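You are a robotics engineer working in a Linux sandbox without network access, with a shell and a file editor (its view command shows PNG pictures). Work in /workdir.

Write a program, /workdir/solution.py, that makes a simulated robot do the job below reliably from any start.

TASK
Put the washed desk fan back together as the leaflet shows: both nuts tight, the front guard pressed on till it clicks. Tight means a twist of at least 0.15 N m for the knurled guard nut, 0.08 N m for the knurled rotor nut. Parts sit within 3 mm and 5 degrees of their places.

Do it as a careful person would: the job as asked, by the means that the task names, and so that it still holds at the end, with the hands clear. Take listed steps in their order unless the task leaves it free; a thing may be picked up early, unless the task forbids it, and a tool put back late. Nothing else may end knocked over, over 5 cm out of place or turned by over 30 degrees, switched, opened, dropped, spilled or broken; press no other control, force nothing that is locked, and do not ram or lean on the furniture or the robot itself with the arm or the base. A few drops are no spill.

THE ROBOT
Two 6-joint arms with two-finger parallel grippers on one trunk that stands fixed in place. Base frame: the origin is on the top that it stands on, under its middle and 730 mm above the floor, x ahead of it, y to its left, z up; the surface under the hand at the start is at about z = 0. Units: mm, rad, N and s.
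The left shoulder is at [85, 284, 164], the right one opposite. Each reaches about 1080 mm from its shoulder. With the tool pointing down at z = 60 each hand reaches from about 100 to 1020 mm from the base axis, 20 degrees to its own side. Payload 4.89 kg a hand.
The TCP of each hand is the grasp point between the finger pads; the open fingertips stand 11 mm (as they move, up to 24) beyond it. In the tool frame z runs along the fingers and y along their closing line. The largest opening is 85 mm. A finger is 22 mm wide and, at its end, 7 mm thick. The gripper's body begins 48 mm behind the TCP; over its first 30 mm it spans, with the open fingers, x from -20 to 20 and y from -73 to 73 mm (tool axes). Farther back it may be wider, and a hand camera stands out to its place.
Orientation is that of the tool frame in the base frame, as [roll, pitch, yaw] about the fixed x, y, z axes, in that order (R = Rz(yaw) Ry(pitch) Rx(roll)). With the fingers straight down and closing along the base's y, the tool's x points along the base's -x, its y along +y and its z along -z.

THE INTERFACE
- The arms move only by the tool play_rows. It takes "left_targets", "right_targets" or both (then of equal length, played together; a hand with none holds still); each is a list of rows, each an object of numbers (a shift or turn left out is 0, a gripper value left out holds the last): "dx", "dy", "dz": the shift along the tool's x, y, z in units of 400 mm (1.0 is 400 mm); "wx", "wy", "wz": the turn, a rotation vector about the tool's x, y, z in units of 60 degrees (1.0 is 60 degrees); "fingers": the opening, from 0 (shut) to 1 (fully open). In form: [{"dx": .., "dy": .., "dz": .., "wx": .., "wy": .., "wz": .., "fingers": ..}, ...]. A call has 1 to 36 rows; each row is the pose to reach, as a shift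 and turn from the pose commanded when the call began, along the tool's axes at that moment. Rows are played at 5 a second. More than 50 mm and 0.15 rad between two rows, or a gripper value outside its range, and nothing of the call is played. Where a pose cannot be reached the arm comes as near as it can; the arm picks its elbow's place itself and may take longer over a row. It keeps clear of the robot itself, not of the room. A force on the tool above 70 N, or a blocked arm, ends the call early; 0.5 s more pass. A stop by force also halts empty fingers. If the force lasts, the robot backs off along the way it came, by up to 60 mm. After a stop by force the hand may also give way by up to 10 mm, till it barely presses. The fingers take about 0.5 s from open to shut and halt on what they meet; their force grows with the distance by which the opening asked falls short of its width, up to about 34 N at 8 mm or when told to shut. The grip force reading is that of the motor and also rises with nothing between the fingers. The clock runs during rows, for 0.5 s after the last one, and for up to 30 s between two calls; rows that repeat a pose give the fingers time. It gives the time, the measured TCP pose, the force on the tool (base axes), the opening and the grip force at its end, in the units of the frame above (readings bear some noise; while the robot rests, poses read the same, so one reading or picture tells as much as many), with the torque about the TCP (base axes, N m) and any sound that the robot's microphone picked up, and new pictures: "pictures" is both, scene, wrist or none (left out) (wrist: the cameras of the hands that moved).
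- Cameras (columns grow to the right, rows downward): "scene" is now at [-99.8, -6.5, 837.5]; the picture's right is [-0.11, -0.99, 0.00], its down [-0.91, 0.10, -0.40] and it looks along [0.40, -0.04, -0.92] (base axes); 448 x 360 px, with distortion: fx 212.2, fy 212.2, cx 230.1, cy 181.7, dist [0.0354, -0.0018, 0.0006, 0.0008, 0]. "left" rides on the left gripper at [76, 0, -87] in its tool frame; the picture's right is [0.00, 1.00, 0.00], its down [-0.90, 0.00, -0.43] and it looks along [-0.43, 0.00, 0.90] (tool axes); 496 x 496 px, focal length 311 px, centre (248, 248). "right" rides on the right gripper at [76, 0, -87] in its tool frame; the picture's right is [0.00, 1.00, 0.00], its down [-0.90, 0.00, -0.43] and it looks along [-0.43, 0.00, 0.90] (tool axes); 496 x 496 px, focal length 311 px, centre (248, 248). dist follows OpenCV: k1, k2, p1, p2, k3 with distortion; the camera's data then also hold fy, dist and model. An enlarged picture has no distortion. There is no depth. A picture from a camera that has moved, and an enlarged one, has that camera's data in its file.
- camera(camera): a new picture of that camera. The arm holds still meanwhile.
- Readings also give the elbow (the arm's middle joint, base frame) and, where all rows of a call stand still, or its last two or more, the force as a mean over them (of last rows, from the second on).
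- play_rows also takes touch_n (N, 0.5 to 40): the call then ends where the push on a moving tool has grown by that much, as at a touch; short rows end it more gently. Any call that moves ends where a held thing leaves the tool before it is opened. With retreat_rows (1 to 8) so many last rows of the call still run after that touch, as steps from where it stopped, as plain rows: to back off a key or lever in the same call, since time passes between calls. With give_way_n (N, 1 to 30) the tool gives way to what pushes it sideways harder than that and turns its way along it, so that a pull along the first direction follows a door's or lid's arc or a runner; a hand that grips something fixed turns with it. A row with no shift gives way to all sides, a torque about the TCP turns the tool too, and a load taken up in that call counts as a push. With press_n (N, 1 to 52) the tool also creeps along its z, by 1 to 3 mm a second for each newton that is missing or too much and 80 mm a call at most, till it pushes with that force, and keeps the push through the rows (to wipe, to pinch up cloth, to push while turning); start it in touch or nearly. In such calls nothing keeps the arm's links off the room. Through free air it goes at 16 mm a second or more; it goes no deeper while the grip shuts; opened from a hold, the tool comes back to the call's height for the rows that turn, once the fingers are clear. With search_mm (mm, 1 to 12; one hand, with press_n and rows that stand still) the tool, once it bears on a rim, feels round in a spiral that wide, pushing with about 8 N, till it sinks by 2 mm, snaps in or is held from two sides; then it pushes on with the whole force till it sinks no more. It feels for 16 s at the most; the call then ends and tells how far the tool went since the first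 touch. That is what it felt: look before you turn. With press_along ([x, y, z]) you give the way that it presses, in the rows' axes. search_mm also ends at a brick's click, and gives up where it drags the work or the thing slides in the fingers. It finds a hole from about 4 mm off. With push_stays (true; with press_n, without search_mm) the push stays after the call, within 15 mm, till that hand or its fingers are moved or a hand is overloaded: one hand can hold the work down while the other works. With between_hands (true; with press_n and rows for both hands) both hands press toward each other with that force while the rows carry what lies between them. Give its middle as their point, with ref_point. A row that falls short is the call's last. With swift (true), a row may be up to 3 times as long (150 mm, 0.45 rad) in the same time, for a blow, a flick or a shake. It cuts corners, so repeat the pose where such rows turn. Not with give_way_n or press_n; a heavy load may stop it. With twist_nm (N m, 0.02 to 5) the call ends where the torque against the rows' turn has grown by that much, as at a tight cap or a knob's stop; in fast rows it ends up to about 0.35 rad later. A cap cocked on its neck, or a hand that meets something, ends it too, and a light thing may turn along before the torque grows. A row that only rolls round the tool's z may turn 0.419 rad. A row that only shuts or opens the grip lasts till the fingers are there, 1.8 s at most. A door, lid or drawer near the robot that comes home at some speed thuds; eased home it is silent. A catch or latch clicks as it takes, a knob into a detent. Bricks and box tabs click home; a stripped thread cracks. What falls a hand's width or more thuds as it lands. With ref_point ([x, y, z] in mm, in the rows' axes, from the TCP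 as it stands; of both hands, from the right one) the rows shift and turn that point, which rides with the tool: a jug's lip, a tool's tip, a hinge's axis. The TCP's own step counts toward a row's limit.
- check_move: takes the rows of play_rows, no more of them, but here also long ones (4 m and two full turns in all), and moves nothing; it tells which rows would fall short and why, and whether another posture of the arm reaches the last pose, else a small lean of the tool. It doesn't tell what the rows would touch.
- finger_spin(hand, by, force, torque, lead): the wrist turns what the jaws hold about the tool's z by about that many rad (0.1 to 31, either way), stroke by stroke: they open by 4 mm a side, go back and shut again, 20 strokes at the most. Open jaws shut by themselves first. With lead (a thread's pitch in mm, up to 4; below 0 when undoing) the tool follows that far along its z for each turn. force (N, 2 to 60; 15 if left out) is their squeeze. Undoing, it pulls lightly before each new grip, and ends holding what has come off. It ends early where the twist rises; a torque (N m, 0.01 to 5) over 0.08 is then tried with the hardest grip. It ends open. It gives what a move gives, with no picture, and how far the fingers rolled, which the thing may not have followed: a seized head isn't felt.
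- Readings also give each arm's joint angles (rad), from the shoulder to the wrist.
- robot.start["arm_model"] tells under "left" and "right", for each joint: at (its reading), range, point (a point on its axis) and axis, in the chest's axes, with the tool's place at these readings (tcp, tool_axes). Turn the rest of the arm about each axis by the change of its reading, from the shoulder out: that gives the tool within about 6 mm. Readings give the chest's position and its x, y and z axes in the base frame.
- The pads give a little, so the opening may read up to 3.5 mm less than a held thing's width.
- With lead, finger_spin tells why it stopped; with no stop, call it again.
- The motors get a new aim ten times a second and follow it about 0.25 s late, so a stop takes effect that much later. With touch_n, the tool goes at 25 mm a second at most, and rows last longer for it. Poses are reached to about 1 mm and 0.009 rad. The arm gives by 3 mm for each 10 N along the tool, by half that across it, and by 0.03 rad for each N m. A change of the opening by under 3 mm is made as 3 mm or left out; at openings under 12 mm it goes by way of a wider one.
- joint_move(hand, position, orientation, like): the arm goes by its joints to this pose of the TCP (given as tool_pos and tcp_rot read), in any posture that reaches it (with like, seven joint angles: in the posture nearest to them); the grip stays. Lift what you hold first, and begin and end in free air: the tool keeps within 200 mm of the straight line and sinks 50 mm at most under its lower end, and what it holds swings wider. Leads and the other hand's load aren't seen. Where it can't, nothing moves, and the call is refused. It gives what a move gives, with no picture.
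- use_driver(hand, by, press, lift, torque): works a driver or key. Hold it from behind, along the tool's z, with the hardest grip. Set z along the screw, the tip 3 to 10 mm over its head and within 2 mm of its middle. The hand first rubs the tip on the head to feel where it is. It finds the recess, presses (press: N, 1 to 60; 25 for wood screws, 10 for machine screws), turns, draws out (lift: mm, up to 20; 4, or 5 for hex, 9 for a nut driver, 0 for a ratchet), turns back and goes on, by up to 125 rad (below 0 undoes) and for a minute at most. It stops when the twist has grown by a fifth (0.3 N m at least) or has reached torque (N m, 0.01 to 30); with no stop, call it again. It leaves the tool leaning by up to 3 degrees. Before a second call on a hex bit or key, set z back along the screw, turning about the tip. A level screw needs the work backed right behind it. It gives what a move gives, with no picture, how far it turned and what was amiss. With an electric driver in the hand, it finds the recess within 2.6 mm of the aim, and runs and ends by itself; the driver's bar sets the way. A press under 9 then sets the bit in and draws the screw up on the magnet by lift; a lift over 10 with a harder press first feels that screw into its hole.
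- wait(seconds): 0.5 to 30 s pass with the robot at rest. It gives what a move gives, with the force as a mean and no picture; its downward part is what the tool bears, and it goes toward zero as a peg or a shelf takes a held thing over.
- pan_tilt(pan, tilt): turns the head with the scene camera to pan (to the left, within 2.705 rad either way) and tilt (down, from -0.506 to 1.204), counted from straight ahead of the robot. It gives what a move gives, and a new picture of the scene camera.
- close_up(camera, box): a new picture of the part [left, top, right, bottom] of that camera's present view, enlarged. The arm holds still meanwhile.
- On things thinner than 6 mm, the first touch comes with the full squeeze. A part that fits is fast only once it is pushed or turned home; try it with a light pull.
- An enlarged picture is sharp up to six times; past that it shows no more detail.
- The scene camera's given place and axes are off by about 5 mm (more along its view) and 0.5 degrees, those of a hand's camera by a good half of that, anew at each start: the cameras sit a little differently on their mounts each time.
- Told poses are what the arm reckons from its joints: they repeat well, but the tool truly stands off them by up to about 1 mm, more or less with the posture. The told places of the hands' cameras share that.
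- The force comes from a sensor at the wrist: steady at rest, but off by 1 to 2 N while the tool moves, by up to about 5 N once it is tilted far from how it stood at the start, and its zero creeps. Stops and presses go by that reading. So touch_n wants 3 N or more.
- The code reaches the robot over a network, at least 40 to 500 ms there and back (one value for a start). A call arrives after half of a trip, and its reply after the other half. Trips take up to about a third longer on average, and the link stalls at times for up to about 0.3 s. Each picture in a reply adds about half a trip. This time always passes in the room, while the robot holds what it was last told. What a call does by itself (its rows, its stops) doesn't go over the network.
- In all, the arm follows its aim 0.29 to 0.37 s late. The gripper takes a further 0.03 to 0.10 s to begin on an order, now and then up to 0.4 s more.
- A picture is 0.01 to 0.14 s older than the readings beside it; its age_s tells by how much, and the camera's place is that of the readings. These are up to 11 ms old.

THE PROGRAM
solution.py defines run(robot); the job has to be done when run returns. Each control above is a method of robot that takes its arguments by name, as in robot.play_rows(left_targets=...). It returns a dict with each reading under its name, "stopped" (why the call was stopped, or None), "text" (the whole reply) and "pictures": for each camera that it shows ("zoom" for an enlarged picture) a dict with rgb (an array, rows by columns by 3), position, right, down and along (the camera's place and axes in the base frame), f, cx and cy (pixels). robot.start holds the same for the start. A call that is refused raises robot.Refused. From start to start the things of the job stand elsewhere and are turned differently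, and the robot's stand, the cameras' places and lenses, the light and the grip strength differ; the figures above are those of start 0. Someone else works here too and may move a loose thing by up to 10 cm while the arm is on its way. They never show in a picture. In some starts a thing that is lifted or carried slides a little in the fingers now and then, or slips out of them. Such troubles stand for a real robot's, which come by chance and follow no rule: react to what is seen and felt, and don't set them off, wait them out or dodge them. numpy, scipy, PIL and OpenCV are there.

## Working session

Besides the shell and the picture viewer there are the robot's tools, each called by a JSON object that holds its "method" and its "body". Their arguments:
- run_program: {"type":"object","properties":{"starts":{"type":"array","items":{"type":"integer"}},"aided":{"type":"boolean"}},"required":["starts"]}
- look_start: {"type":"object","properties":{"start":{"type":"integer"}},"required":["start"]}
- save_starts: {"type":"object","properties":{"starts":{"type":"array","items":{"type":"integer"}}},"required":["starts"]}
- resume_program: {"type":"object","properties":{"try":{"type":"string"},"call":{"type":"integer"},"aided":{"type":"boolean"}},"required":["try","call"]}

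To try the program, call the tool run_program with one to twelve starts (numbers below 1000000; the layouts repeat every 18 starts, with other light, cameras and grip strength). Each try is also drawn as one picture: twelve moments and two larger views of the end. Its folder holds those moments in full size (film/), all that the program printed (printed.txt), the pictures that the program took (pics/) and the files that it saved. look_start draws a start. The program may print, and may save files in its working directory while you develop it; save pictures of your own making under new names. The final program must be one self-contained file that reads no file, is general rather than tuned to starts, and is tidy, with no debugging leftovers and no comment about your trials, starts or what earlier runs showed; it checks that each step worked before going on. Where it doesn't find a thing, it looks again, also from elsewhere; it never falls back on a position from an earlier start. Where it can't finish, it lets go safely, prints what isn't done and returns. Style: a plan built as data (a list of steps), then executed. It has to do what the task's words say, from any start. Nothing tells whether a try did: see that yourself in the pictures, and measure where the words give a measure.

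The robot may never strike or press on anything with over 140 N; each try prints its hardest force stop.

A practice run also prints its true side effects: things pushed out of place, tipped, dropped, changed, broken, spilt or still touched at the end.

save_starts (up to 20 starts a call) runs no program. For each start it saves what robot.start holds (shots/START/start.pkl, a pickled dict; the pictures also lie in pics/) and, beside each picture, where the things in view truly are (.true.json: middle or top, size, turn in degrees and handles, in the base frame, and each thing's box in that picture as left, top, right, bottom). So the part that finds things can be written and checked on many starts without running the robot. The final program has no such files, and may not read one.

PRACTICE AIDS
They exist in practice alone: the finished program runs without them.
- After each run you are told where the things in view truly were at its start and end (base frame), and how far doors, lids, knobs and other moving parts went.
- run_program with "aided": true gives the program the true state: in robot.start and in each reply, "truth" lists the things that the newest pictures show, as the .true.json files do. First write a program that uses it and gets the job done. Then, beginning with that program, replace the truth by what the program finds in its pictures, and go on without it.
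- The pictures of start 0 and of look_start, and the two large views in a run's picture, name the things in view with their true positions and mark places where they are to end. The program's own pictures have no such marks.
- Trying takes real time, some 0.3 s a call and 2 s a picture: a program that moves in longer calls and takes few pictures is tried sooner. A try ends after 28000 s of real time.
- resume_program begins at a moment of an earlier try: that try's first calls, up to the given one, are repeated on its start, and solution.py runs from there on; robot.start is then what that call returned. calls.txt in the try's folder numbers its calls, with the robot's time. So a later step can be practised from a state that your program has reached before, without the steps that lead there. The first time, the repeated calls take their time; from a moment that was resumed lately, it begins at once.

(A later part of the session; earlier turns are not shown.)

```bash
cd /workdir && cat dev/s3_sight.py
```

```text
# --------------------------------------------------------------------------------------------
# Sight: rough search by patches of colour, then a close fit to edges.
# --------------------------------------------------------------------------------------------

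# A fitted place, and the share of the part's visible edges that lie where it puts them.
Fit = namedtuple("Fit", "place support")
UNSEEN = Fit(None, 0)
# How far a fit may stray from its first guess: along three axes (mm), and in tilt about them (rad).
ON_TABLE = (20, 20, 0.001, 1e-5, 1e-5, 1e-5)
NEARBY = (6, 6, 0.001, 1e-5, 1e-5, 0.3)
ON_FAN = (3, 3, 3, 0.04, 0.04, 0.04)
ANYHOW = (8, 8, 8, 0.35, 0.35, 0.35)
IN_FINGERS = (5, 0.7, 5, 0.02, 0.2, 0.05)
HELD_FAST = (1, 0.7, 0.02, 0.001, 0.002, 0.001)
LEAST_SUPPORT, FAIR_SUPPORT, SURE_SUPPORT = 0.33, 0.45, 0.62
MOUNT_SPREAD = (2.5, 2.5, 2.5, 0.005, 0.005, 0.005)
# The step across an edge, in each look, that counts as half sure.
EDGE_STEP = {"blue": 0.05, "red": 0.05, "dark": 0.05, "light": 0.04, "deep": 0.03, "any": 0.04}


def ramp(values, zero, one):
    return np.clip((values - zero) / (one - zero), 0, 1)


class View:
    """One picture, with the robot masked out and its colours taken relative to its own grey."""

    def __init__(self, picture, hidden, distance, tool=np.eye(3), mount=np.zeros(6)):
        self.told_at = np.array(picture["position"], float)
        self.told_axes = np.array([picture[key] for key in ("right", "down", "along")], float)
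        self.focal, self.middle = picture["f"], np.array([picture["cx"], picture["cy"]]) - 0.5
        self.tool, self.mount = tool, mount
        rgb = np.asarray(picture["rgb"], np.float32)
        self.free = np.ones(rgb.shape[:2], np.uint8)
        for points in hidden:
            self.hide(points)
        mean = rgb.mean(axis=2)
        grey = (self.free > 0) & (np.ptp(rgb, axis=2) < 0.3 * mean) & (mean > 65)
        rgb = rgb / (np.median(rgb[grey], axis=0) if grey.sum() > 500 else 130.0)
        smooth = cv2.GaussianBlur(rgb.astype(np.float32), (0, 0), 0.8)
        red, green, blue = np.moveaxis(smooth, 2, 0)
        light = smooth.mean(axis=2)
        blueness, redness = (blue - red) / (blue + red + 0.1), (red - green) / (red + green + 0.1)
        pixels_per_mm = self.focal / distance
        shade = np.log(rgb.mean(axis=2) + 0.2).astype(np.float32)
        fine = cv2.GaussianBlur(shade, (0, 0), max(0.5, 0.4 * pixels_per_mm))
        ripple = np.abs(fine - cv2.GaussianBlur(shade, (0, 0), max(1.5, 2.5 * pixels_per_mm)))
        ripple = cv2.GaussianBlur(ripple, (0, 0), max(2.0, 3.5 * pixels_per_mm))
        is_blue = ramp(blueness, 0.1, 0.22)
        around = (int(90 * pixels_per_mm),) * 2
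        surroundings = (cv2.blur(light * self.free, around) + 1e-3) / (cv2.blur(1.0 * self.free, around) + 1e-3)
        self.looks = {"blue": is_blue, "navy": is_blue * ramp(red, 0.6, 0.48), "red": ramp(redness, 0.12, 0.3),
                      "dark": ramp(smooth.max(axis=2) / surroundings, 0.8, 0.6), "wires": ramp(ripple, 0.015, 0.04),
                      "white": ramp(smooth.min(axis=2), 1.04, 1.2)}
        self.shades = {"blue": [blueness], "red": [redness], "dark": [-light], "light": [light],
                       "deep": [-np.log(red + 0.2)], "any": [red, blue]}

    @property
    def at(self):
        return self.told_at + self.tool @ self.mount[:3]

    @property
    def axes(self):
        return self.told_axes @ turn(self.tool @ self.mount[3:]).T

    def project(self, points):
        local = (points - self.at) @ self.axes.T
        return self.middle + self.focal * local[..., :2] / np.maximum(local[..., 2:], 1e-3)

    def hide(self, points):
        """Masks out the hull of the points."""
        points = points[(points - self.at) @ self.axes[2] > 25]
        if len(points) > 2:
            outline = cv2.convexHull(np.clip(self.project(points), -2e4, 2e4).round().astype(np.int32))
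            cv2.fillConvexPoly(self.free, outline, 0)

    def hide_leaflet(self, leaflet):
        profile = [(-3, 0), (LEAFLET_RIDGE, LEAFLET_HEIGHT), (LEAFLET_DEPTH, 0)]
        self.hide(leaflet.at + np.array([[back, side * (LEAFLET_WIDTH / 2 + 3), z]
                                         for back, z in profile for side in (-1, 1)]) @ leaflet.axes.T)

    def read(self, image, pixels):
        flat = pixels.reshape(-1, 2)
        return map_coordinates(image, [flat[:, 1], flat[:, 0]], order=1, mode="constant").reshape(pixels.shape[:-1])

    def sees(self, pixels):
        size = np.array(self.free.shape[::-1])
        column, row = np.moveaxis(np.clip(pixels.round(), 0, size - 1).astype(int), -1, 0)
        return (self.free[row, column] > 0) & np.all((pixels > 0.5) & (pixels < size - 1.5), axis=-1)

    def shows(self, part, place):
        return self.sees(self.project(skin(part, place))).mean() > 0.3


def marks_of(part):
    return [(patch.look, patch.radius * spokes(UP, 8 if patch.radius < 15 else 16) + patch.z * UP, patch.share)
            for patch in part.patches]


def mismatch(views, marks, origins, frames):
    """How badly the marks (look, points, share) agree with the pictures, for each origin and frame."""
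    errors = []
    for look, local, share in marks:
        points = origins[:, None] + local @ np.swapaxes(frames, -1, -2)
        total, count = np.zeros(len(origins)), np.zeros(len(origins))
        for view in views:
            pixels = view.project(points)
            seen = view.sees(pixels)
            total += (view.read(view.looks[look], pixels) * seen).sum(axis=1)
            count += seen.sum(axis=1)
        trust = np.minimum(count / (0.4 * len(local)), 1)
        errors.append(trust * (total / np.maximum(count, 1) - share) ** 2 + (1 - trust) * 0.3)
    return np.sqrt(np.mean(errors, axis=0))


def climb(cost, guesses, spread, rounds=9, kept=40):
    """Breeds ever closer guesses from the best ones. Gives the last of them, best first."""
    random = np.random.default_rng(0)
    for k in range(rounds + 1):
        best = guesses[np.argsort(cost(guesses))[:kept]]
        young = np.repeat(best, 12, axis=0)
        guesses = np.concatenate([best, young + random.normal(size=young.shape) * spread * 0.75 ** k])
    return best


def grid(*axes):
    return np.stack(np.meshgrid(*axes, indexing="ij"), axis=-1).reshape(-1, len(axes)).astype(float)


def outline(edge, place, view, count):
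    """Points round an edge, the directions that lead off the part there, and which of them show."""
    foot, axis = place.foot[..., None, :], place.axis[..., None, :]
    radial = spokes(place.axis, count)
    points = foot + edge.z * axis + edge.radius * radial
    sight = unit(view.at - points)
    face_seen, wall_seen = edge.faces * dot(axis, sight) > 0, edge.wall * dot(radial, sight) > 0
    across = unit(np.cross(np.cross(axis, radial), sight))
    outward = edge.wall * radial + edge.faces * axis * ~(face_seen & wall_seen)[..., None]
    across *= np.sign(dot(across, outward))[..., None]
    return points, across, (face_seen != wall_seen) | (face_seen & edge.crease)


def step_down(edge, inside, outside):
    """How much the edge's look falls from the part's side to the other."""
    drops = np.asarray(inside) - np.asarray(outside)
    return np.sqrt(np.mean(drops ** 2, axis=0)) if edge.look == "any" else np.maximum(drops[0], 0)


def contrast(views, edges, places, straddle=1.5):
    """How plainly the edges show, from 0 to 1, for each of many places."""
    total = count = 0
    for view, edge in product(views, edges):
        points, across, shown = outline(edge, places, view, 20)
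        aside = across * np.maximum(straddle, 1.2 * length(points - view.at) / view.focal)[..., None]
        inner, outer = view.project(points - aside), view.project(points + aside)
        shown &= view.sees(inner) & view.sees(outer)
        drop = step_down(edge, *([view.read(shade, pixels) for shade in view.shades[edge.look]]
                                 for pixels in (inner, outer)))
        total = total + np.sum(shown * drop / (drop + 2 * EDGE_STEP[edge.look]), axis=-1)
        count = count + shown.sum(axis=-1)
    return total / np.maximum(count, 12)


def trace(edge, place, view, window):
    """Looks across an edge: its points, their directions, how far off it is seen, how surely, the pixel size."""
    points, across, shown = outline(edge, place, view, int(np.clip(4 * edge.radius, 32, 96)))
    pixel = length(place.foot + edge.z * place.axis - view.at) / view.focal
    window = max(window, 3 * pixel) + edge.wave
    steps = np.linspace(-window, window, 33)
    pixels = view.project(points[:, None] + steps[:, None] * across[:, None])
    seen = shown & view.sees(pixels[:, 10:23:6]).all(axis=1)
    points, across, pixels = points[seen], across[seen], pixels[seen]
    half = int(np.clip(round(1.2 * pixel / (steps[1] - steps[0])), 1, 6))
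    profiles = np.array([view.read(shade, pixels) for shade in view.shades[edge.look]])
    drop = step_down(edge, profiles[..., :-2 * half], profiles[..., 2 * half:])
    drop *= view.sees(pixels[:, :-2 * half]) & view.sees(pixels[:, 2 * half:])
    steps = steps[half:-half]
    sureness = drop / (drop + 3 * EDGE_STEP[edge.look])
    peak = np.argmax(sureness * np.exp(-0.5 * (steps / window) ** 2), axis=1)
    top = drop[np.arange(len(peak)), peak]
    near = np.abs(np.arange(len(steps)) - peak[:, None]) <= half + 1
    weights = np.maximum(drop - 0.5 * top[:, None], 0) * near + 1e-9
    offsets = weights @ steps / weights.sum(axis=1)
    if edge.wave:
        lobes = np.exp(2j * np.pi * LOBES * np.flatnonzero(seen) / len(seen))
        lobes *= dot(across, spokes(place.axis, len(seen))[seen])
        offsets -= edge.wave * np.real(lobes * np.exp(1j * np.angle(np.vdot(lobes, offsets * top))))
    return points, across, offsets, top ** 2 / (top ** 2 + EDGE_STEP[edge.look] ** 2), pixel


def fit_edges(views, edges, guess, spread=ON_TABLE, frame=np.eye(3), reach=6.0, mount=None):
    """Moves the guess till its edges lie on those seen. With `mount`, the camera's mounting moves too."""
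    place, strayed = guess, np.zeros(12)
    stiffness = 1 / np.square([*spread, *(MOUNT_SPREAD if mount is not None else [1e-6] * 6)])
    if mount is not None:
        strayed[6:] = mount
    windows = [w for w in (12, 8, 6, 4, 4, 2.5, 2.5, 1.5, 1.5, 1.0, 1.0, 1.0) if w <= reach]
    for window in windows:
        normal, pull = np.diag(stiffness), -stiffness * strayed
        agreed = looked = 0
        for view, edge in product(views, edges):
            points, across, offsets, sureness, pixel = trace(edge, place, view, window)
            slopes = np.hstack([across @ frame, np.cross(points - place.foot, across) @ frame,
                                -across @ view.tool, -np.cross(points - view.at, across) @ view.tool])
            weights = sureness / (1 + (offsets / max(0.25 * window, pixel)) ** 2) / (0.6 + 2 * pixel) ** 2
            normal += slopes.T @ (slopes * weights[:, None])
            pull += slopes.T @ (offsets * weights)
            agreed += np.sum(sureness * (np.abs(offsets) < max(0.55, pixel)))
            looked += len(points)
        change = np.linalg.solve(normal, pull)
        strayed += change
        place = Place(place.foot + frame @ change[:3], turn(frame @ change[3:6]) @ place.axis)
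        if mount is not None:
            mount += change[6:]
    return Fit(place, agreed / max(looked, 30))


def spread_out(points, apart, count):
    """The first few of the points that do not crowd an earlier one."""
    kept = []
    while len(points) and len(kept) < count:
        kept.append(points[0])
        points = points[length(points[:, :3] - points[0, :3]) > apart]
    return kept


def misfit(views, part, places):
    """How badly the part at each of many places agrees with the pictures, by patches and edges."""
    return (mismatch(views, marks_of(part), places.foot, turn(lean_of(places.axis)))
            + 0.5 * (1 - contrast(views, part.edges, places)))


def misfit_of(views, part, fit):
    return misfit(views, part, Place(fit.place.foot[None], fit.place.axis[None]))[0]


def has_colour(views, part, place):
    """Whether the part's own colour shows at that place."""
    return mismatch(views, marks_of(part)[:1], place.foot[None], turn(lean_of(place.axis)))[0] < 0.35


def best_of(fits):
    return max(fits, key=lambda fit: fit.support, default=UNSEEN)


def likeliest(views, part, fits):
    return sorted(fits, key=lambda fit: misfit_of(views, part, fit) - 0.25 * fit.support)


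def likely_feet(views, part, feet, count):
    """The few of these points at which the part, upright, best agrees with the pictures' colours."""
    marks = marks_of(part)
    feet = feet[mismatch(views, marks[:1], feet, np.eye(3)) < 0.5]
    errors = mismatch(views, marks, feet, np.eye(3))
    return spread_out(feet[np.argsort(errors)][np.sort(errors) < 0.45], 25, count)


def find_upright(views, part, around=None, within=0):
    """The likeliest Fits of the part standing upright on the table, anywhere or near a point."""
    step = 4 if part.radius < 30 else 6
    if around is None:
        feet = grid(np.arange(-60, 640, step), np.arange(-640, 700, step), [0])
    else:
        feet = grid(*[np.arange(-within, within + 1, step) + value for value in around[:2]], [0])
    fits = []
    for foot in likely_feet(views, part, feet, 3):
        nearby = foot + grid(np.arange(-12, 13, 2), np.arange(-12, 13, 2), [0])
        foot = climb(lambda some: misfit(views, part, Place(some, UP + 0 * some)), nearby, np.array([1, 1, 0]), 3, 5)[0]
        fits.append(fit_edges(views, part.edges, upright(foot), reach=2.5))
    return likeliest(views, part, fits)


def find_near(views, part, guess, spread, frame=np.eye(3)):
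    """The Fit of the part where it may have shifted and tilted from the guess by about the spread."""
    pivot = part.patches[0].z

    def places(changes):
        axes = turn(changes[..., 3:] @ frame.T) @ guess.axis
        return Place(guess.foot + changes[..., :3] @ frame.T + pivot * (guess.axis - axes), axes)

    changes = np.random.default_rng(0).normal(size=(1200, 6)) * spread * np.linspace(0, 2, 1200)[:, None]
    best = climb(lambda some: misfit(views, part, places(some)) + 0.003 * length(some / spread) ** 2,
                 changes, np.array(spread) / 2, 7, 20)[0]
    stayed, moved = (fit_edges(views, part.edges, start, spread, frame, reach)
                     for start, reach in ((guess, 4), (places(best), 2.5)))
    better = (moved.support > stayed.support + 0.04
              and misfit_of(views, part, moved) < misfit_of(views, part, stayed) + 0.02)
    return moved if better else stayed


def find_fallen(views, part, fan):
    """The likeliest Fits of the part lying anyhow on the fan that stands there."""
    reach = np.arange(-BACK_GUARD.radius, BACK_GUARD.radius, 4 if part.radius < 30 else 8)
    offsets = grid(reach, reach, np.arange(96, 180, 6))
    feet = likely_feet(views, part, fan + offsets[length(offsets[:, :2]) < BACK_GUARD.radius], 2)
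    fits = [best_of(find_near(views, part, guess, ANYHOW) for guess in postures(part, foot)) for foot in feet]
    return likeliest(views, part, [fit for fit in fits if fit.support > FAIR_SUPPORT
                                   and length(spot_under(part, fit.place) - fan) < BACK_GUARD.radius])


def find_leaflet(overview, views):
    """The Pose of the leaflet, a busy, white-edged sheet that slopes up from the bare table; or None.

    The head's overview shows all of it; the hands' views then tell its place more truly.
    """
    slope = unit(np.array([LEAFLET_RIDGE, 0.0, LEAFLET_HEIGHT]))
    half, along = LEAFLET_WIDTH / 2, np.linspace(-1, 1, 15)

    def on_sheet(sides, ups):
        return np.array([up * slope + [0, side, 0] for side, up in product(sides, ups)])

    rising = np.linspace(10, 200, 10)
    marks = [("white", on_sheet(along * (half - 8), [4]), 1),
             ("white", grid([-6], along * (half - 8), [0]), 0),
             ("wires", on_sheet(along * (half - 30), [45, 100, 190]), 1),
             ("wires", grid([-22], along * half, [0]), 0)]
    for side in (-1, 1):
        marks += [("white", on_sheet([side * (half - 5)], rising), 1),
                  ("wires", on_sheet([side * (half + 22)], rising), 0),
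                  ("white", on_sheet(side * (half + np.array([6, 12, 20])), [4, 12, 20]), 0)]

    def cost(guesses, pictures):
        return mismatch(pictures, marks, guesses * [1, 1, 0], turn(guesses * UP))

    spread = np.array([5, 12, 0.03])
    guesses = grid(np.arange(260, 640, 10), np.arange(-300, 500, 25), np.arange(-0.3, 0.31, 0.05))
    rough = climb(lambda some: cost(some, [overview]), guesses, spread)[:1]
    if cost(rough, [overview])[0] > 0.55:
        return None
    best = climb(lambda some: cost(some, views) + 0.01 * length((some - rough) / [20, 10, 0.03]) ** 2,
                 rough + grid(np.arange(-30, 31, 2), [0], [0]), spread / 2)[0]
    return Pose(best * [1, 1, 0], turn(best * UP))


def find_left_wall(view, beyond):
    """The first long, straight border of the table left of `beyond`, or the end of what is seen of it."""
    sides = np.arange(beyond, beyond + 400, 2.0)
    pixels = view.project(grid(np.arange(60, 340, 8), sides, [0]).reshape(-1, len(sides), 3))
    light = view.read(view.shades["light"][0], pixels)
    steps = np.where(view.sees(pixels[:, 3:]) & view.sees(pixels[:, :-3]), np.abs(light[:, 3:] - light[:, :-3]), 1)
    return sides[np.argmax(np.percentile(steps, 25, axis=0) > 0.06)]
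```

```bash
cd /workdir && cat dev/s4_arm.py
```

```text
# --------------------------------------------------------------------------------------------
# The arms: reach, clearance, routes and moves.
# --------------------------------------------------------------------------------------------

UPPER_ARM, FOREARM, WRIST_LINK, TOOL_LENGTH = 425, 392, 100, 242
SHOULDER_SIDE, ELBOW_SIDE, WRIST_SIDE = 138, -131, 127
ARM_SIDE = SHOULDER_SIDE + ELBOW_SIDE + WRIST_SIDE
ELBOW_LIMIT, ROLL_LIMIT = 2.74, 3.06
FULL_OPENING, FINGER_HALF_WIDTH = 85, 11
CAMERA_AT, CAMERA_SLANT, CAMERA_FOCAL, CAMERA_MIDDLE = np.array([76.0, 0.0, -87.0]), 0.444, 311, 248
MAST = np.array([[np.interp(z, [200, 500], [12, -70]), 0, z, 50] for z in range(0, 500, 40)] + [[45, 0, 115, 46]])
TRAVEL_GAPS = (12, 5)  # the gap kept on the way; the narrower one only where there is no other way
MOST_LEAN = 0.92  # of the hand, with its fingers at the table
TOUCH, PULL = 4, 6  # N
GIVE = 0.3  # mm that the arm gives along the tool for each newton
BATCH = 100  # poses checked at once
PAD_BALLS, TRUNK_BALLS = 16, 18  # so many of the first balls of a hand are its pads; of an arm, its trunk


def fingertip(opening):
    """How far the fingertips stand beyond the TCP."""
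    return np.interp(opening, [0, 20, 36, 48, 58, 71, 85], [23.8, 24.2, 22.9, 21.3, 19.4, 16, 11])


def hand_balls(opening):
    """Balls (x, y, z, radius) in the tool frame that stand for the fingers, and for the rest."""
    tip, half = fingertip(opening), opening / 2
    fingers = [[x, side * (half + 4), tip - back, 4.5]
               for side in (-1, 1) for x in (-6.5, 6.5) for back in (4.5, 13, 22, 31)]
    links = [[0, side * (half + out), tip - back, radius]
             for side in (-1, 1) for out, back, radius in ((10, 30, 10), (14, 44, 14))]
    links += [[0, side * y, z, radius]
              for side in (-1, 1) for y, z, radius in ((half / 2 + 28, -56, 19), (50, -80, 26))]
    body = [[0, 0, -z, 42] for z in (88, 130, 170, 210, 250, 275)]
    fittings = [[78, 0, -99, 26], [50, 0, -125, 22], [-40, 0, -90, 23], [-40, 0, -118, 23]]
    return np.array(fingers + links + body + fittings, float)


def gap_to_balls(points, balls):
    return np.min(cdist(points.reshape(-1, 3), balls[:, :3]) - balls[:, 3], axis=1).reshape(points.shape[:-1])


def hulls_of(balls):
    round_about = unit(grid([-1, 0, 1], [-1, 0, 1], [-1, 0, 1]))
    return [ball[:3] + 1.1 * ball[3] * round_about for ball in balls]


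class Arm:
    def __init__(self, link, room, name):
        self.link, self.room, self.name = link, room, name
        self.side = 1 if name == "right" else -1
        self.shoulder = np.add(link.readings["arm_model"][name]["point"][0], link.readings["chest position"])
        self.other = None
        self.held = None  # the part in the fingers
        self.in_hand = None  # its Place in the tool frame
        self.trail = [self.pose]  # its last route
        self.mount = np.zeros(6)  # how far the camera sits off its told place and axes

    def reading(self, what):
        return self.link.readings[f"{self.name}_{what}"]

    @property
    def pose(self):
        return Pose(np.array(self.reading("tool_pos"), float),
                    Rotation.from_euler("xyz", self.reading("tcp_rot")).as_matrix())

    # Reach and clearance, for many poses at once.

    def posture(self, at, axes):
        """Whether each pose is in reach, the wrist's roll there, and balls that stand for the arm."""
        along = axes[:, :, 2]
        wrist = at - TOOL_LENGTH * along
        x, y, _ = (wrist - self.shoulder).T
        aside = ARM_SIDE / np.maximum(np.hypot(x, y), ARM_SIDE)
        heading = np.arctan2(y, x) - self.side * np.arcsin(aside)
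        ahead = np.stack([np.cos(heading), np.sin(heading), 0 * heading], axis=-1)
        across = np.cross(UP, ahead)
        wrist_link = unit(np.cross(along, across))
        span = wrist - WRIST_LINK * wrist_link - self.shoulder
        out, up = dot(span, ahead), span[:, 2]
        bend = np.arccos(np.clip((out ** 2 + up ** 2 - UPPER_ARM ** 2 - FOREARM ** 2)
                                 / (2 * UPPER_ARM * FOREARM), -1, 1))
        lift = np.arctan2(out, up) - np.arctan2(FOREARM * np.sin(bend), UPPER_ARM + FOREARM * np.cos(bend))
        roll = np.arctan2(dot(axes[:, :, 1], wrist_link), -dot(axes[:, :, 0], wrist_link))
        reached = ((aside < 0.9) & (bend > 0.4) & (bend < ELBOW_LIMIT) & (np.abs(roll) < ROLL_LIMIT)
                   & (np.abs(dot(along, across)) < 0.85))
        inward = self.side * across
        root = self.shoulder + SHOULDER_SIDE * inward
        elbow = root + UPPER_ARM * (np.sin(lift)[:, None] * ahead + np.cos(lift)[:, None] * UP)
        cuff = wrist - WRIST_LINK * wrist_link - WRIST_SIDE * inward
        shoulder = self.shoulder + 0 * at
        limbs = [(shoulder * [1, 1, 0], shoulder, 76, 1), (shoulder - 130 * UP, shoulder + 10 * UP, 66, 4),
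                 (shoulder, root + 10 * inward, 64, 4), (root, elbow, 58, 9),
                 (elbow + 10 * inward, elbow + ELBOW_SIDE * inward, 64, 4),
                 (elbow + ELBOW_SIDE * inward, cuff, 52, 9), (cuff - 15 * inward, cuff + WRIST_SIDE * inward, 48, 4),
                 (wrist - (WRIST_LINK + 15) * wrist_link, wrist, 46, 4)]
        balls = [np.column_stack([first + share * (last - first), np.full(len(at), radius)])
                 for first, last, radius, count in limbs for share in np.linspace(0, 1, count)]
        return reached, roll, np.stack(balls, axis=1)

    def balls(self):
        """Balls that stand for the arm and hand as they are now."""
        at, axes = self.pose
        hand = hand_balls(self.reading("opening"))
        hand[:, :3] = at + hand[:, :3] @ axes.T
        return np.concatenate([self.posture(at[None], axes[None])[2][0], hand])

    def hulls(self):
        """Clouds of points whose hulls cover the arm and hand in a picture."""
        (at, axes), opening = self.pose, self.reading("opening")
        half, tip = opening / 2, fingertip(opening)
        fingers = [at + grid([-12, 12], side * np.array([half - 0.7, half + 10]), [tip + 0.7, tip - 42]) @ axes.T
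                   for side in (-1, 1)]
        return fingers + hulls_of(self.balls())

    def clearance(self, poses, opening=None, without=()):
        """The least gap of arm, hand and load to anything, at each pose; -inf where out of reach.

        The finger pads and the load may touch the parts named in `without`.
        """
        if len(poses) > BATCH:
            return np.concatenate([self.clearance(poses[k:k + BATCH], opening, without)
                                   for k in range(0, len(poses), BATCH)])
        at, axes = (np.array(column) for column in zip(*poses))
        reached, _, arm = self.posture(at, axes)
        local = hand_balls(self.reading("opening") if opening is None else opening)
        hand_count = len(local)
        if self.held:
            load = skin(self.held, self.in_hand)
            local = np.concatenate([local, np.column_stack([load, np.ones(len(load))])])
        points, radii = at[:, None] + local[:, :3] @ np.swapaxes(axes, 1, 2), local[:, 3]
        trunk, limbs = arm[:, :TRUNK_BALLS], arm[:, TRUNK_BALLS:]
        foreign = np.concatenate([self.other.balls(), MAST])
        gaps = [self.room.gap(points, without) - radii,
                self.room.gap(points[:, PAD_BALLS:hand_count]) - radii[PAD_BALLS:hand_count],
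                self.room.gap(limbs[..., :3]) - limbs[..., 3],
                (points[..., 2] - radii)[:, :hand_count] + 1,
                np.min(length(points[:, :, None] - trunk[:, None, :, :3]) - trunk[:, None, :, 3], axis=2) - radii,
                gap_to_balls(points, foreign) - radii,
                gap_to_balls(limbs[..., :3], foreign) - limbs[..., 3]]
        return np.where(reached, np.min([gap.min(axis=1) for gap in gaps], axis=0), -np.inf)

    def roll_at(self, pose):
        return self.posture(pose.at[None], pose.axes[None])[1][0]

    # Routes run in coordinates about the arm's own foot: reach, bearing, height, lean (2) and spin.

    def coordinates(self, pose):
        x, y, _ = pose.at - self.shoulder
        bearing = np.arctan2(y, x)
        local = turn(-bearing * UP) @ pose.axes @ TOOL_DOWN
        lean = lean_of(local[:, 2])
        spin = turn_between(turn(lean), local)[2]
        spin += 2 * np.pi * np.round((-self.roll_at(pose) - self.side * 0.4 - spin) / (2 * np.pi))
        return np.array([np.hypot(x, y), bearing, pose.at[2], lean[0], lean[1], spin])

    def poses_at(self, points):
        reach, bearing, z, lean_x, lean_y, spin = np.array(points).T
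        at = np.column_stack([self.shoulder[0] + reach * np.cos(bearing),
                              self.shoulder[1] + reach * np.sin(bearing), z])
        axes = (turn(np.outer(bearing, UP)) @ turn(np.column_stack([lean_x, lean_y, 0 * z]))
                @ turn(np.outer(spin, UP)) @ TOOL_DOWN)
        return [Pose(*pair) for pair in zip(at, axes)]

    def poses_along(self, corners, step, swing=0.12):
        points = []
        for first, last in zip(corners, corners[1:]):
            change = last - first
            way = length(change[:3] * [1, max(first[0], last[0]), 1])
            angle = abs(change[1] + change[5]) + length(change[3:5]) + abs(change[1]) * length(first[3:5])
            count = int(np.ceil(max(way / step, angle / swing) - 1e-6))
            points += [first + change * (k + 1) / count for k in range(count)]
        return self.poses_at(points or corners[-1:])

    def plain_routes(self, first, last, clear):
        """Clear lists of corners, from the plainest on. A load stays low over the table for as long as it can."""
        def at_height(point, z):
            return np.concatenate([point[:2], [z], point[3:]])

        low, high = sorted((first[2], last[2]))
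        routes = []
        if self.held and last[2] > first[2]:
            corners = [first + share * (last - first) for share in (1, 0.85, 0.7, 0.55, 0.4, 0.25, 0.1, 0, -0.1, -0.25)]
            routes += [[first, at_height(corner, low), at_height(corner, high), last] for corner in corners]
        if not self.held or high - low < 30:
            routes.append([first, last])
        routes += [[first, at_height(first, z), at_height(last, z), last]
                   for z in [high] + [z for z in (120, 180, 240, 300, 360, 430) if z > high + 15]]
        return (corners for corners in routes if clear(self.poses_along(corners, 12)).all())

    def detours(self, first, last, clear):
        """Clear lists of corners through a web of points that are strewn about the plain way, shortest first."""
        random, count = np.random.default_rng(0), 500
        points = first + np.clip(random.uniform(-0.4, 1.4, (count, 1)), 0, 1) * (last - first)
        points[:, 3:5] *= random.uniform(size=(count, 1))
        points += random.normal(size=(count, 6)) * random.uniform(0.3, 1.5, (count, 1)) * [90, 0.25, 90, 0, 0, 0.4]
        points[:, 2] = np.maximum(points[:, 2], min(first[2], last[2]))
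        points = np.vstack([first, last, points[clear(self.poses_at(points))]])
        costs = length((points[:, None] - points) * [1, 400, 1, 200, 200, 60]) ** 1.2
        passable = cache(lambda a, b: clear(self.poses_along(points[[a, b]], 12)).all())
        for _ in range(200):
            onward = dijkstra(costs, indices=1, return_predecessors=True)[1]
            if onward[0] < 0:
                return
            path = [0]
            while path[-1] != 1:
                path.append(onward[path[-1]])
            legs = list(zip(path, path[1:]))
            blocked = [leg for leg in legs if not passable(*leg)]
            if not blocked:
                yield points[path]
            for a, b in blocked or legs:
                costs[a, b] = costs[b, a] = np.inf

    def route(self, routes, gap, goal, *then):
        """Corners of a way to the goal that keeps the gap and that the robot can follow (and on through `then`)."""
        start = self.pose
        ends = self.clearance([start, goal])

        def clear(poses):
            gone, to_go = apart(poses, start), apart(poses, goal)
            needed = np.minimum(np.minimum(ends[0] + 0.25 * gone, ends[1] + 0.25 * to_go), gap)
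            gaps = self.clearance(poses)
            return (gaps >= needed - 2) & (np.isfinite(gaps) | (gone < 25))

        if ends[1] > 0:
            for corners in islice(routes(self.coordinates(start), self.coordinates(goal), clear), 3):
                poses = self.poses_along(corners, 12)
                if self.can_follow(poses[::-(len(poses) // 30 + 1)][::-1] + list(then)):
                    return corners
        return None

    # Moves. Rows are reckoned from the measured pose, so a repeated move takes out what was left.

    def rows(self, poses, opening=None):
        at, axes = self.pose
        rows, swing = [], np.zeros(3)
        for pose in poses:
            short = turn_between(axes, pose.axes)
            swing = min((short, short - 2 * np.pi * unit(short)), key=lambda way: length(way - swing))
            rows.append(dict(zip(("dx", "dy", "dz", "wx", "wy", "wz"),
                                 map(float, [*(pose.at - at) @ axes / 400, *swing * 3 / np.pi]))))
        if opening is not None:
            rows = [dict(row, fingers=opening / FULL_OPENING) for row in rows]
        return {f"{self.name}_targets": rows}

    def can_follow(self, poses):
        try:
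            return "fall short" not in self.link.ask("check_move", **self.rows(poses))["text"]
        except Trouble:
            return False

    def play(self, poses, opening=None, **options):
        """Plays the poses. Tells whether a stop that was asked for (a touch, a twist, a find) ended them."""
        for batch in (poses[k:k + 24] for k in range(0, len(poses), 24)):
            stopped = self.link.ask("play_rows", **self.rows(batch, opening), **options)["stopped"]
            if self.held and self.reading("opening") < self.held.grip.width * 0.4 and opening is None:
                raise Trouble(f"the {self.held.name} left the fingers")
            if stopped and ("asked" in stopped or "search_mm" in options):
                return True
            if stopped:
                raise Trouble(f"the {self.name} arm stopped: {stopped}")
            if "press_n" not in options and length(self.pose.at - batch[-1].at) > 10:
                raise Trouble(f"the {self.name} arm fell short")
        return False

    def straight(self, goal, step=25):
        at, axes = self.pose
        swing = turn_between(axes, goal.axes)
        count = int(max(1, np.ceil(length(goal.at - at) / step), np.ceil(length(swing) / 0.12)))
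        return [Pose(at + (goal.at - at) * k / count, axes @ turn(swing * k / count)) for k in range(1, count + 1)]

    def slide(self, goal, **options):
        return self.play(self.straight(goal) + [goal], **options)

    def settle(self, goal, within=0.25):
        for _ in range(3):
            at, axes = self.pose
            if length(goal.at - at) < within and length(turn_between(axes, goal.axes)) < within / 50:
                break
            self.slide(goal)

    def travel(self, goals, opening=None):
        """Goes to the first goal that has a clear way. Each goal is a pose and those to follow it."""
        if opening is not None and abs(opening - self.reading("opening")) > 3:
            self.set_fingers(opening)
        searches = [(self.plain_routes, goals[:6]), (self.detours, goals[:1]), (self.plain_routes, goals[6:]),
                    (self.detours, goals[1::len(goals) // 4 + 1])]
        for (routes, some), gap in product(searches, TRAVEL_GAPS):
            for way in some:
                if (corners := self.route(routes, gap, *way)) is not None:
                    self.trail = [self.pose] + self.poses_along(corners, 28 if self.held else 38)
                    self.play(self.trail[1:] + way[:1])
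                    self.settle(way[0], 1.5)
                    return way
        raise NoWay(f"the {self.name} arm has no clear way")

    def back_out(self):
        """Goes back along its last route, from the nearest point of it."""
        way, self.trail = self.trail[np.argmin(apart(self.trail, self.pose))::-1], self.trail[:1]
        self.play(self.straight(way[0]) + way, touch_n=2 * TOUCH)

    def stand_straight(self, at):
        """Sets the hand upright at a point close by, with its wrist in the middle of its range."""
        goal = Pose(at, tool_axes(self.roll_at(Pose(at, tool_axes(0)))))
        self.play(self.poses_along([self.coordinates(self.pose), self.coordinates(goal)], 10) + [goal])
        self.settle(goal, 0.5)

    def press(self, **how):
        """Presses down, then eases off."""
        self.play([self.pose] * 8, **how)
        self.slide(shifted(self.pose, max(self.reading("force")[2], 0) * GIVE * UP))

    def set_fingers(self, opening):
        self.play([self.pose] * 2, opening)

    def look(self, point, half=None):
        """A View from the hand's camera: whole, or enlarged to `half` mm each way round the point."""
        at, axes = self.pose
        sight = ((point - at) @ axes - CAMERA_AT) @ turn([0, -CAMERA_SLANT, 0])
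        reach = max(CAMERA_FOCAL * (half or np.inf) / max(sight[2], 1), CAMERA_MIDDLE / 6)
        if reach < CAMERA_MIDDLE - 10:
            middle = CAMERA_MIDDLE + CAMERA_FOCAL * np.array([sight[1], -sight[0]]) / sight[2]
            middle = np.clip(middle, reach + 1, 2 * CAMERA_MIDDLE - reach - 1).round()
            box = [int(value) for value in (*(middle - int(reach)), *(middle + int(reach)))]
            picture = self.link.ask("close_up", camera=self.name, box=box)["pictures"]["zoom"]
        else:
            picture = self.link.ask("camera", camera=self.name)["pictures"][self.name]
        return View(picture, self.hulls() + self.other.hulls() + hulls_of(MAST), length(sight), axes, self.mount)

    def views_of(self, part, place):
        """A View of the part's wide edges, and an enlarged one of its narrow ones."""
        views = []
        for wide in (True, False):
            rings = np.array([(edge.radius, edge.z) for edge in part.edges if (edge.radius > 30) == wide])
            if len(rings):
                low, high = rings[:, 1].min(), rings[:, 1].max()
                views.append(self.look(place.foot + (low + high) / 2 * place.axis,
                                       1.2 * np.hypot(rings[:, 0].max(), (high - low) / 2) + 8))
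        return views

    # The load.

    @property
    def load(self):
        return out_of_tool(self.pose, self.in_hand)

    def bringing(self, foot, yaw=0.0):
        """The pose that stands the load there, turned by yaw: as nearly upright as the hand can lean for it."""
        base, up = self.in_hand
        slant = angle_between(up, -UP)
        if slant > MOST_LEAN + np.pi / 2:
            base, up = base + self.held.height * up, -up
        elif slant > MOST_LEAN:
            middle, up = base + self.held.height / 2 * up, unit(up * up[2] - UP)
            base = middle - self.held.radius * up
        axes = turn(yaw * UP) @ turn(-lean_of(self.pose.axes @ up)) @ self.pose.axes
        return Pose(foot - axes @ base, axes)

    def measure_load(self):
        """Looks how the load sits in the fingers.

        One camera tells depth and tilt poorly, so these are left as they were unless the load has plainly slid.
        """
        part, before, axes = self.held, self.load, self.pose.axes
        views = self.views_of(part, before)
        fit = fit_edges(views, part.edges, before, HELD_FAST, axes, 2.5)
        slid = find_near(views, part, before, IN_FINGERS, axes)
        if slid.support > fit.support + (0.1 if length(fit.place.foot - before.foot) < 1.2 else -0.03):
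            fit = slid
        if fit.support < LEAST_SUPPORT:
            raise Trouble(f"the {part.name} is not seen in the fingers")
        self.in_hand = into_tool(self.pose, fit.place)


class Link:
    """The robot, with its latest readings and the sounds that it has heard."""

    def __init__(self, robot):
        self.robot, self.readings, self.sounds = robot, dict(robot.start), []

    def ask(self, control, **arguments):
        try:
            reply = getattr(self.robot, control)(**arguments)
        except self.robot.Refused as refusal:
            raise Trouble(f"{control} was refused: {refusal}") from refusal
        self.readings.update(reply)
        if reply.get("heard"):
            self.sounds.append(str(reply["heard"]))
        return reply
```

```bash
cd /workdir && sed -n 1,330p dev/s5_job.py
```

```text
# --------------------------------------------------------------------------------------------
# The job.
# --------------------------------------------------------------------------------------------

# Where the hands wait and look over the table from; the later rows are for looking again.
LOOKOUTS = [{"left": Pose(np.array([x, left, z]), tool_axes(0, lean)),
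             "right": Pose(np.array([x, -right, z]), tool_axes(0, lean, unit(np.array([0, -0.2, 1]))))}
            for x, left, right, z, lean in ((370.0, 330, 350, 440, 0.25), (400.0, 160, 460, 400, 0.2),
                                            (370.0, 400, 200, 420, 0.25))]
# Stations round the fan: the hand's turn, and how far it stands aside and above the plain station.
ROUND = [(-1.5, 0, 0), (1.5, 0, 0)]
WIDE_ROUND = [(-2.0, 0, 0), (-1.0, 60, 0), (0.0, -60, 0), (1.0, 0, 90), (2.0, 0, 0)]
HIGH_ROUND = [(yaw, 0, 80) for yaw in (-2.2, -0.75, 0.75, 2.2)]
LEANS = np.arange(-19, 21) * np.pi / 20
YAWS = np.arange(-12, 12) * np.pi / 12
CARRY_HEIGHT = 35
THREAD_LEAD = 1.25
TWIST_MARGIN = 2.2
SETBACKS = 12


class Job:
    def __init__(self, robot):
        self.link, self.room = Link(robot), Room()
        self.arms = [Arm(self.link, self.room, name) for name in ("left", "right")]
        self.arms[0].other, self.arms[1].other = self.arms[::-1]
        self.fitted = []  # the parts that are done
        self.overview = []  # the latest Views from the lookouts
        self.homes = {}  # the spot on the table from which each part was last taken
        self.mislaid = []  # the parts that may have fallen, and so may lie anywhere and any way up

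    @property
    def fan(self):
        """The middle of the stand's underside."""
        return self.room.places[STAND.name].foot

    @property
    def loose(self):
        return [part for part in PARTS.values() if part not in [STAND] + self.fitted]

    @property
    def top(self):
        return max(part.seat + part.height for part in [STAND] + self.fitted)

    def note_fan(self, foot):
        for part in [STAND] + self.fitted:
            self.room.places[part.name] = Place(foot + part.seat * UP, UP)

    # Looking.

    def go_and_look(self, lookouts):
        for arm in self.arms:
            if length(arm.pose.at - lookouts[arm.name].at) > 5:
                with suppress(NoWay):
                    arm.travel([[lookouts[arm.name]]], FULL_OPENING)
        return [arm.look(arm.pose.at * [1, 1, 0]) for arm in self.arms]

    def find_surroundings(self, views):
        """Finds the leaflet and the wall, which the arms have to keep clear of."""
        head = self.link.ask("pan_tilt", pan=0, tilt=1.15)["pictures"]["scene"]
        view, point = View(head, [], 900), np.array([400.0, 330, 50])
        middle, half = view.project(point), view.focal * 420 / dot(point - view.at, view.axes[2]) * np.array([1, 0.8])
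        box = [int(max(value, 0)) for value in (*(middle - half), *(middle + half))]
        picture = self.link.ask("close_up", camera="scene", box=box)["pictures"]["zoom"]
        hidden = self.arms[0].hulls() + self.arms[1].hulls() + hulls_of(MAST)
        self.room.leaflet = find_leaflet(View(picture, hidden, 900), views)
        self.room.left_wall = find_left_wall(views[0], 500)

    def survey(self, step):
        """Finds the fan and the loose parts, looking from elsewhere if need be. Tells whether the step's part is seen."""
        wanted = step.part
        fan_seen, found = wanted in self.mislaid, {part.name: UNSEEN for part in self.loose}
        for lookouts in LOOKOUTS:
            self.overview = self.go_and_look(lookouts)
            if self.room.leaflet is None:
                self.find_surroundings(self.overview)
            if self.room.leaflet is not None:
                for view in self.overview:
                    view.hide_leaflet(self.room.leaflet)
            fan_seen = self.find_fan(step, anywhere=not fan_seen) or fan_seen
            if not fan_seen:
                continue
            self.find_loose_parts(found)
            if found[wanted.name].support > SURE_SUPPORT:
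                break
            if wanted in self.mislaid and lookouts is LOOKOUTS[0] and self.find_on_fan(wanted):
                return True
        if not fan_seen:
            raise Trouble("the stand is not found")
        return found[wanted.name].support > FAIR_SUPPORT

    def find_fan(self, step, anywhere):
        """Looks for the fan in the overview, first where it last stood. Tells whether it is seen."""
        fit = UNSEEN
        if STAND.name in self.room.places:
            fit = self.confirm(step.fan, find_upright(self.overview, step.fan, self.fan, 12))
        if anywhere and fit.support <= FAIR_SUPPORT:
            fit = self.confirm(step.fan, find_upright(self.overview, step.fan))
        if fit.support > FAIR_SUPPORT:
            self.note_fan(fit.place.foot)
        return fit.support > FAIR_SUPPORT

    def find_loose_parts(self, found):
        """Looks in the overview for the parts on the table whose Fits in `found` are not yet sure."""
        fan = np.concatenate([skin(part, self.room.places[part.name]) for part in [STAND] + self.fitted])
        for view in self.overview:
            view.hide(fan[fan[:, 2] > 30])
        for name, fit in found.items():
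            if fit.support <= SURE_SUPPORT:
                found[name] = best_of([fit, self.confirm(PARTS[name], find_upright(self.overview, PARTS[name]))])
            if found[name].support > FAIR_SUPPORT:
                self.room.places[name] = found[name].place

    def confirm(self, part, fits):
        """Fits these again to enlarged pictures, till one is sure. Gives the best."""
        closer = []
        for place, _ in fits:
            for arm in [arm for arm, whole in zip(self.arms, self.overview) if whole.shows(part, place)]:
                views = arm.views_of(part, place)
                fit = self.refit(views, part, place)
                if part not in self.loose or has_colour(views, part, fit.place):
                    closer.append(fit)
            if best_of(closer).support > SURE_SUPPORT:
                break
        return best_of(closer)

    def refit(self, views, part, place):
        """The Fit of a part close to that place. On the table, a mislaid one is also tried other ways up."""
        fit = find_near(views, part, place, NEARBY)
        if part in self.mislaid and abs(lowest(part, place)) < 2:
            other = best_of(find_near(views, part, guess, NEARBY) for guess in postures(part, spot_under(part, place)))
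            if other.support > fit.support + 0.08:
                return other
        return fit

    def find_on_fan(self, part):
        """Looks for a mislaid part on the fan. Tells whether it is there."""
        arm = self.arms[int(self.fan[1] < 0)]
        views = self.look_round(arm, HIGH_ROUND, self.top, lambda: [arm.look(self.fan + 120 * UP, 105 + part.radius)])
        fits = find_fallen(views, part, self.fan)
        if fits:
            self.room.places[part.name] = fits[0].place
        return bool(fits)

    def look_round(self, arm, stations, top, look):
        """The Views that `look` gives from several sides of the fan, which reaches up to `top`."""
        views = []
        over = self.fan + (max(top, STAND.height) + 40) * UP
        middle = arm.roll_at(Pose(over, tool_axes(0)))
        for yaw, aside, rise in stations[::-1] if arm.roll_at(arm.pose) < 0 else stations:
            axes = tool_axes(middle + yaw)
            with suppress(NoWay):
                arm.travel([[Pose(over + way * aside * axes[:, 1] + (rise + more) * UP, axes)]
                            for more, way in product((0, 40), (1, -1))], FULL_OPENING)
                views += look()
        if len(views) < 2:
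            raise Trouble(f"the {arm.name} hand cannot look at the fan")
        return views

    def views_round(self, arm, stations, part, place):
        return self.look_round(arm, stations, place.foot[2] + part.height, lambda: arm.views_of(part, place))

    def learn_camera(self, arm):
        """Finds, from views of the bare stand, how the hand's camera truly sits."""
        views = self.views_round(arm, WIDE_ROUND, STAND, upright(self.fan))
        fit = fit_edges(views[::2], STAND.edges[:3], upright(self.fan), reach=12, mount=arm.mount)
        fit = fit_edges(views, STAND.edges, fit.place, reach=2.5, mount=arm.mount)
        if fit.support < 0.5:
            arm.mount[:] = 0
            raise Trouble("the stand is not where it was")
        self.note_fan(fit.place.foot)

    def measure_fan(self, arm, step):
        """Measures where the fan is, as this arm reckons places."""
        views = self.views_round(arm, ROUND, step.fan, upright(self.fan))
        fit = find_near(views, step.fan, upright(self.fan), NEARBY)
        if fit.support < LEAST_SUPPORT:
            raise Trouble("the fan is not where it was")
        self.note_fan(fit.place.foot)

    # Taking and setting down.

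    def grasps(self, arm, part, place):
        """The ways to hold the part at that place, the handiest first: (cost, pose over it, pose on it)."""
        grip, heading = part.grip, np.arctan2(place.axis[1], place.axis[0])
        costs, poses = [], []
        for yaw, lean, side in product(YAWS, [0] if grip.offset else LEANS, [1, -1] if grip.offset else [0]):
            axes = tool_axes(heading + yaw, lean, place.axis)
            if axes[2, 2] < -0.7:
                ahead = axes[:, 2] + np.cos(lean) * place.axis
                height = grip.low + FINGER_HALF_WIDTH * abs(np.sin(lean))
                tips = (place.foot + (height if np.cos(lean) > 0 else part.height - height) * place.axis
                        + 10 * ahead + side * grip.offset * axes[:, 1])
                poses.append(Pose(tips - fingertip(grip.width) * axes[:, 2], axes))
                costs.append(150 * abs(lean) + 2 * length(turn_between(arm.pose.axes, axes)))
        if not poses:
            return []
        overs = [backed_off(pose, grip.high - grip.low + 22) for pose in poses]
        rolls = arm.posture(*map(np.array, zip(*poses)))[1]
        room_over = arm.clearance([backed_off(pose, 25) for pose in overs], grip.opening)
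        costs = (np.array(costs) + rolls ** 2 + np.maximum(35 - room_over, 0) + length(place.foot - arm.shoulder) / 20
                 + max(arm.side * place.foot[1] - 130, 0) * 2)
        free = np.minimum(arm.clearance(poses, grip.opening, [part.name]), arm.clearance(overs, grip.opening)) > 3
        return [(costs[k], overs[k], poses[k]) for k in np.argsort(costs) if free[k]]

    def arm_for(self, part):
        options = [(grasps[0][0], k) for k, arm in enumerate(self.arms)
                   if (grasps := self.grasps(arm, part, self.room.places[part.name]))]
        if not options:
            raise Trouble(f"the {part.name} is out of reach")
        return self.arms[min(options)[1]]

    def look_again(self, arm, part):
        """Measures a loose part from close by. Tells how far it is from where it was thought to be."""
        before = self.room.places[part.name]
        fit = self.refit(arm.views_of(part, before), part, before)
        if fit.support < LEAST_SUPPORT:
            for place, _ in find_upright([arm.look(before.foot)], part, before.foot, 130)[:1]:
                fit = self.refit(arm.views_of(part, place), part, place)
        if fit.support < LEAST_SUPPORT:
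            if lowest(part, before) > 2:
                del self.room.places[part.name]
            raise Trouble(f"the {part.name} is no longer where it was")
        self.room.places[part.name] = fit.place
        return length(fit.place.foot - before.foot) + 10 * angle_between(fit.place.axis, before.axis)

    def take_hold(self, arm, part):
        """Closes in on the part, following it if it is moved, and shuts the fingers on it."""
        for _ in range(6):
            ways = [way for _, *way in self.grasps(arm, part, self.room.places[part.name])]
            over, on = arm.travel(ways[:12] + ways[12:200:6], part.grip.opening)
            if self.look_again(arm, part) > 1.2:
                continue
            if not arm.slide(on, touch_n=TOUCH) and self.look_again(arm, part) < 2:
                break
            arm.slide(over)
        else:
            raise Trouble(f"the fingers do not get round the {part.name}")
        arm.settle(on, 0.6)
        arm.set_fingers(0)
        if not -4 < arm.reading("opening") - part.grip.width < 3:
            raise Trouble(f"the fingers did not shut on the {part.name}")
        arm.held, arm.in_hand = part, into_tool(arm.pose, self.room.places.pop(part.name))

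    def pick_up(self, arm, part):
        self.take_hold(arm, part)
        if lowest(part, arm.load) < 2:
            self.homes[part.name] = spot_under(part, arm.load)
        self.lift(arm)
        arm.measure_load()
        self.link.sounds.clear()

    def lift(self, arm):
        """Lifts the load off the table; or off the fan, gently, as it may be caught there."""
        height = lowest(arm.held, arm.load)
        if height < CARRY_HEIGHT - 5:
            arm.slide(backed_off(arm.pose, CARRY_HEIGHT))
        elif height > 60 and length((arm.load.foot - self.fan)[:2]) < BACK_GUARD.radius:
            if arm.slide(shifted(arm.pose, max(self.top + 15 - height, 0) * UP), touch_n=PULL):
                raise Trouble(f"the {arm.held.name} is caught on the fan")

    def fetch(self, arm, part):
        """Picks the part up square in the fingers; where it can't at once, sets it down better and takes it again."""
        for _ in range(5):
            self.pick_up(arm, part)
            if angle_between(arm.in_hand.axis, -UP) < 0.2:
                return
            self.put_down(arm)
        raise Trouble(f"the {part.name} cannot be taken from above")

    def set_aside(self, part):
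        """Takes a part from the fan back to the table."""
        arm = self.arm_for(part)
        self.make_room(arm)
        self.pick_up(arm, part)
        self.put_down(arm)

    def make_room(self, arm):
        if length(arm.other.pose.at - LOOKOUTS[0][arm.other.name].at) > 5:
            arm.other.travel([[LOOKOUTS[0][arm.other.name]]])

    def carry(self, arm, foot, height, without=()):
        """Brings the load to that height over the point, such that it can be lowered onto it and taken again."""
        ways = [[arm.bringing(foot * [1, 1, 0] + height * UP, yaw), arm.bringing(foot, yaw)] for yaw in YAWS]
        overs, ons = zip(*ways)
        rolls = arm.posture(*map(np.array, zip(*ons)))[1]
        room = arm.clearance(ons, without=without)
        costs = (2 * np.abs(rolls - arm.roll_at(arm.pose)) + rolls ** 2
                 + np.maximum(35 - arm.clearance([shifted(pose, 25 * UP) for pose in overs]), 0))
        for k in np.flatnonzero(room > 0):
            if (place := out_of_tool(ons[k], arm.in_hand)).axis[2] < 0.7:
                costs[k] += min((cost for cost, *_ in self.grasps(arm, arm.held, place)), default=1000)
        arm.travel([ways[k] for k in np.argsort(costs) if room[k] > 0])

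    def free_spots(self, arm):
        """Bare places on the table where the load can stand and be taken straight from above, the best first."""
        part, spots = arm.held, grid(np.arange(160, 420, 20), np.arange(-500, 501, 20), [0])
        gaps = np.minimum(self.room.gap(spots + 20 * UP), self.room.gap(spots + 130 * UP))
        disc = np.concatenate([r * spokes(UP, 12) for r in np.linspace(10, part.radius + 35, 4)])
        clutter = mismatch(self.overview, [(look, disc, 0) for look in ("wires", "blue", "red")], spots, np.eye(3))
        overs = [Pose(spot + (part.grip.high + 65) * UP, tool_axes(yaw)) for spot, yaw in product(spots, YAWS[::8])]
        room_over = arm.clearance(overs).reshape(len(spots), -1).max(axis=1)
        costs = (length(spots - arm.pose.at * [1, 1, 0]) + 600 * clutter + 6 * np.maximum(150 - gaps, 0)
                 + 20 * np.clip(15 - room_over, 0, 40) + 2 * np.maximum(arm.side * spots[:, 1] - 100, 0))
        usable = (gaps > part.radius + 15) & (length(spots - arm.shoulder * [1, 1, 0]) > 280)
        return spread_out(spots[usable][np.argsort(costs[usable])], 50, 8) + [self.homes[part.name]]

    def put_down(self, arm):
        """Stands the load on the first free spot that it can be brought to."""
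        part = arm.held
        for spot in self.free_spots(arm):
            try:
                self.carry(arm, spot, CARRY_HEIGHT)
            except NoWay:
                continue
            arm.measure_load()
            if not arm.slide(arm.bringing(spot + 8 * UP), touch_n=TOUCH):
                arm.play(arm.straight(arm.bringing(spot - 1.5 * UP), 2), touch_n=TOUCH)
            arm.set_fingers(arm.reading("opening") + 4)
            return self.release(arm, part, lying(part, spot_under(part, arm.load), arm.load.axis))
        raise Trouble(f"there is no room to put the {part.name} down")

    def release(self, arm, part, place):
        arm.held, self.room.places[part.name] = None, place
        arm.set_fingers(part.grip.opening)
        arm.slide(backed_off(arm.pose, part.grip.high - part.grip.low + 22))

    # Fitting.

    def is_on_guide(self, part, place, highest):
```

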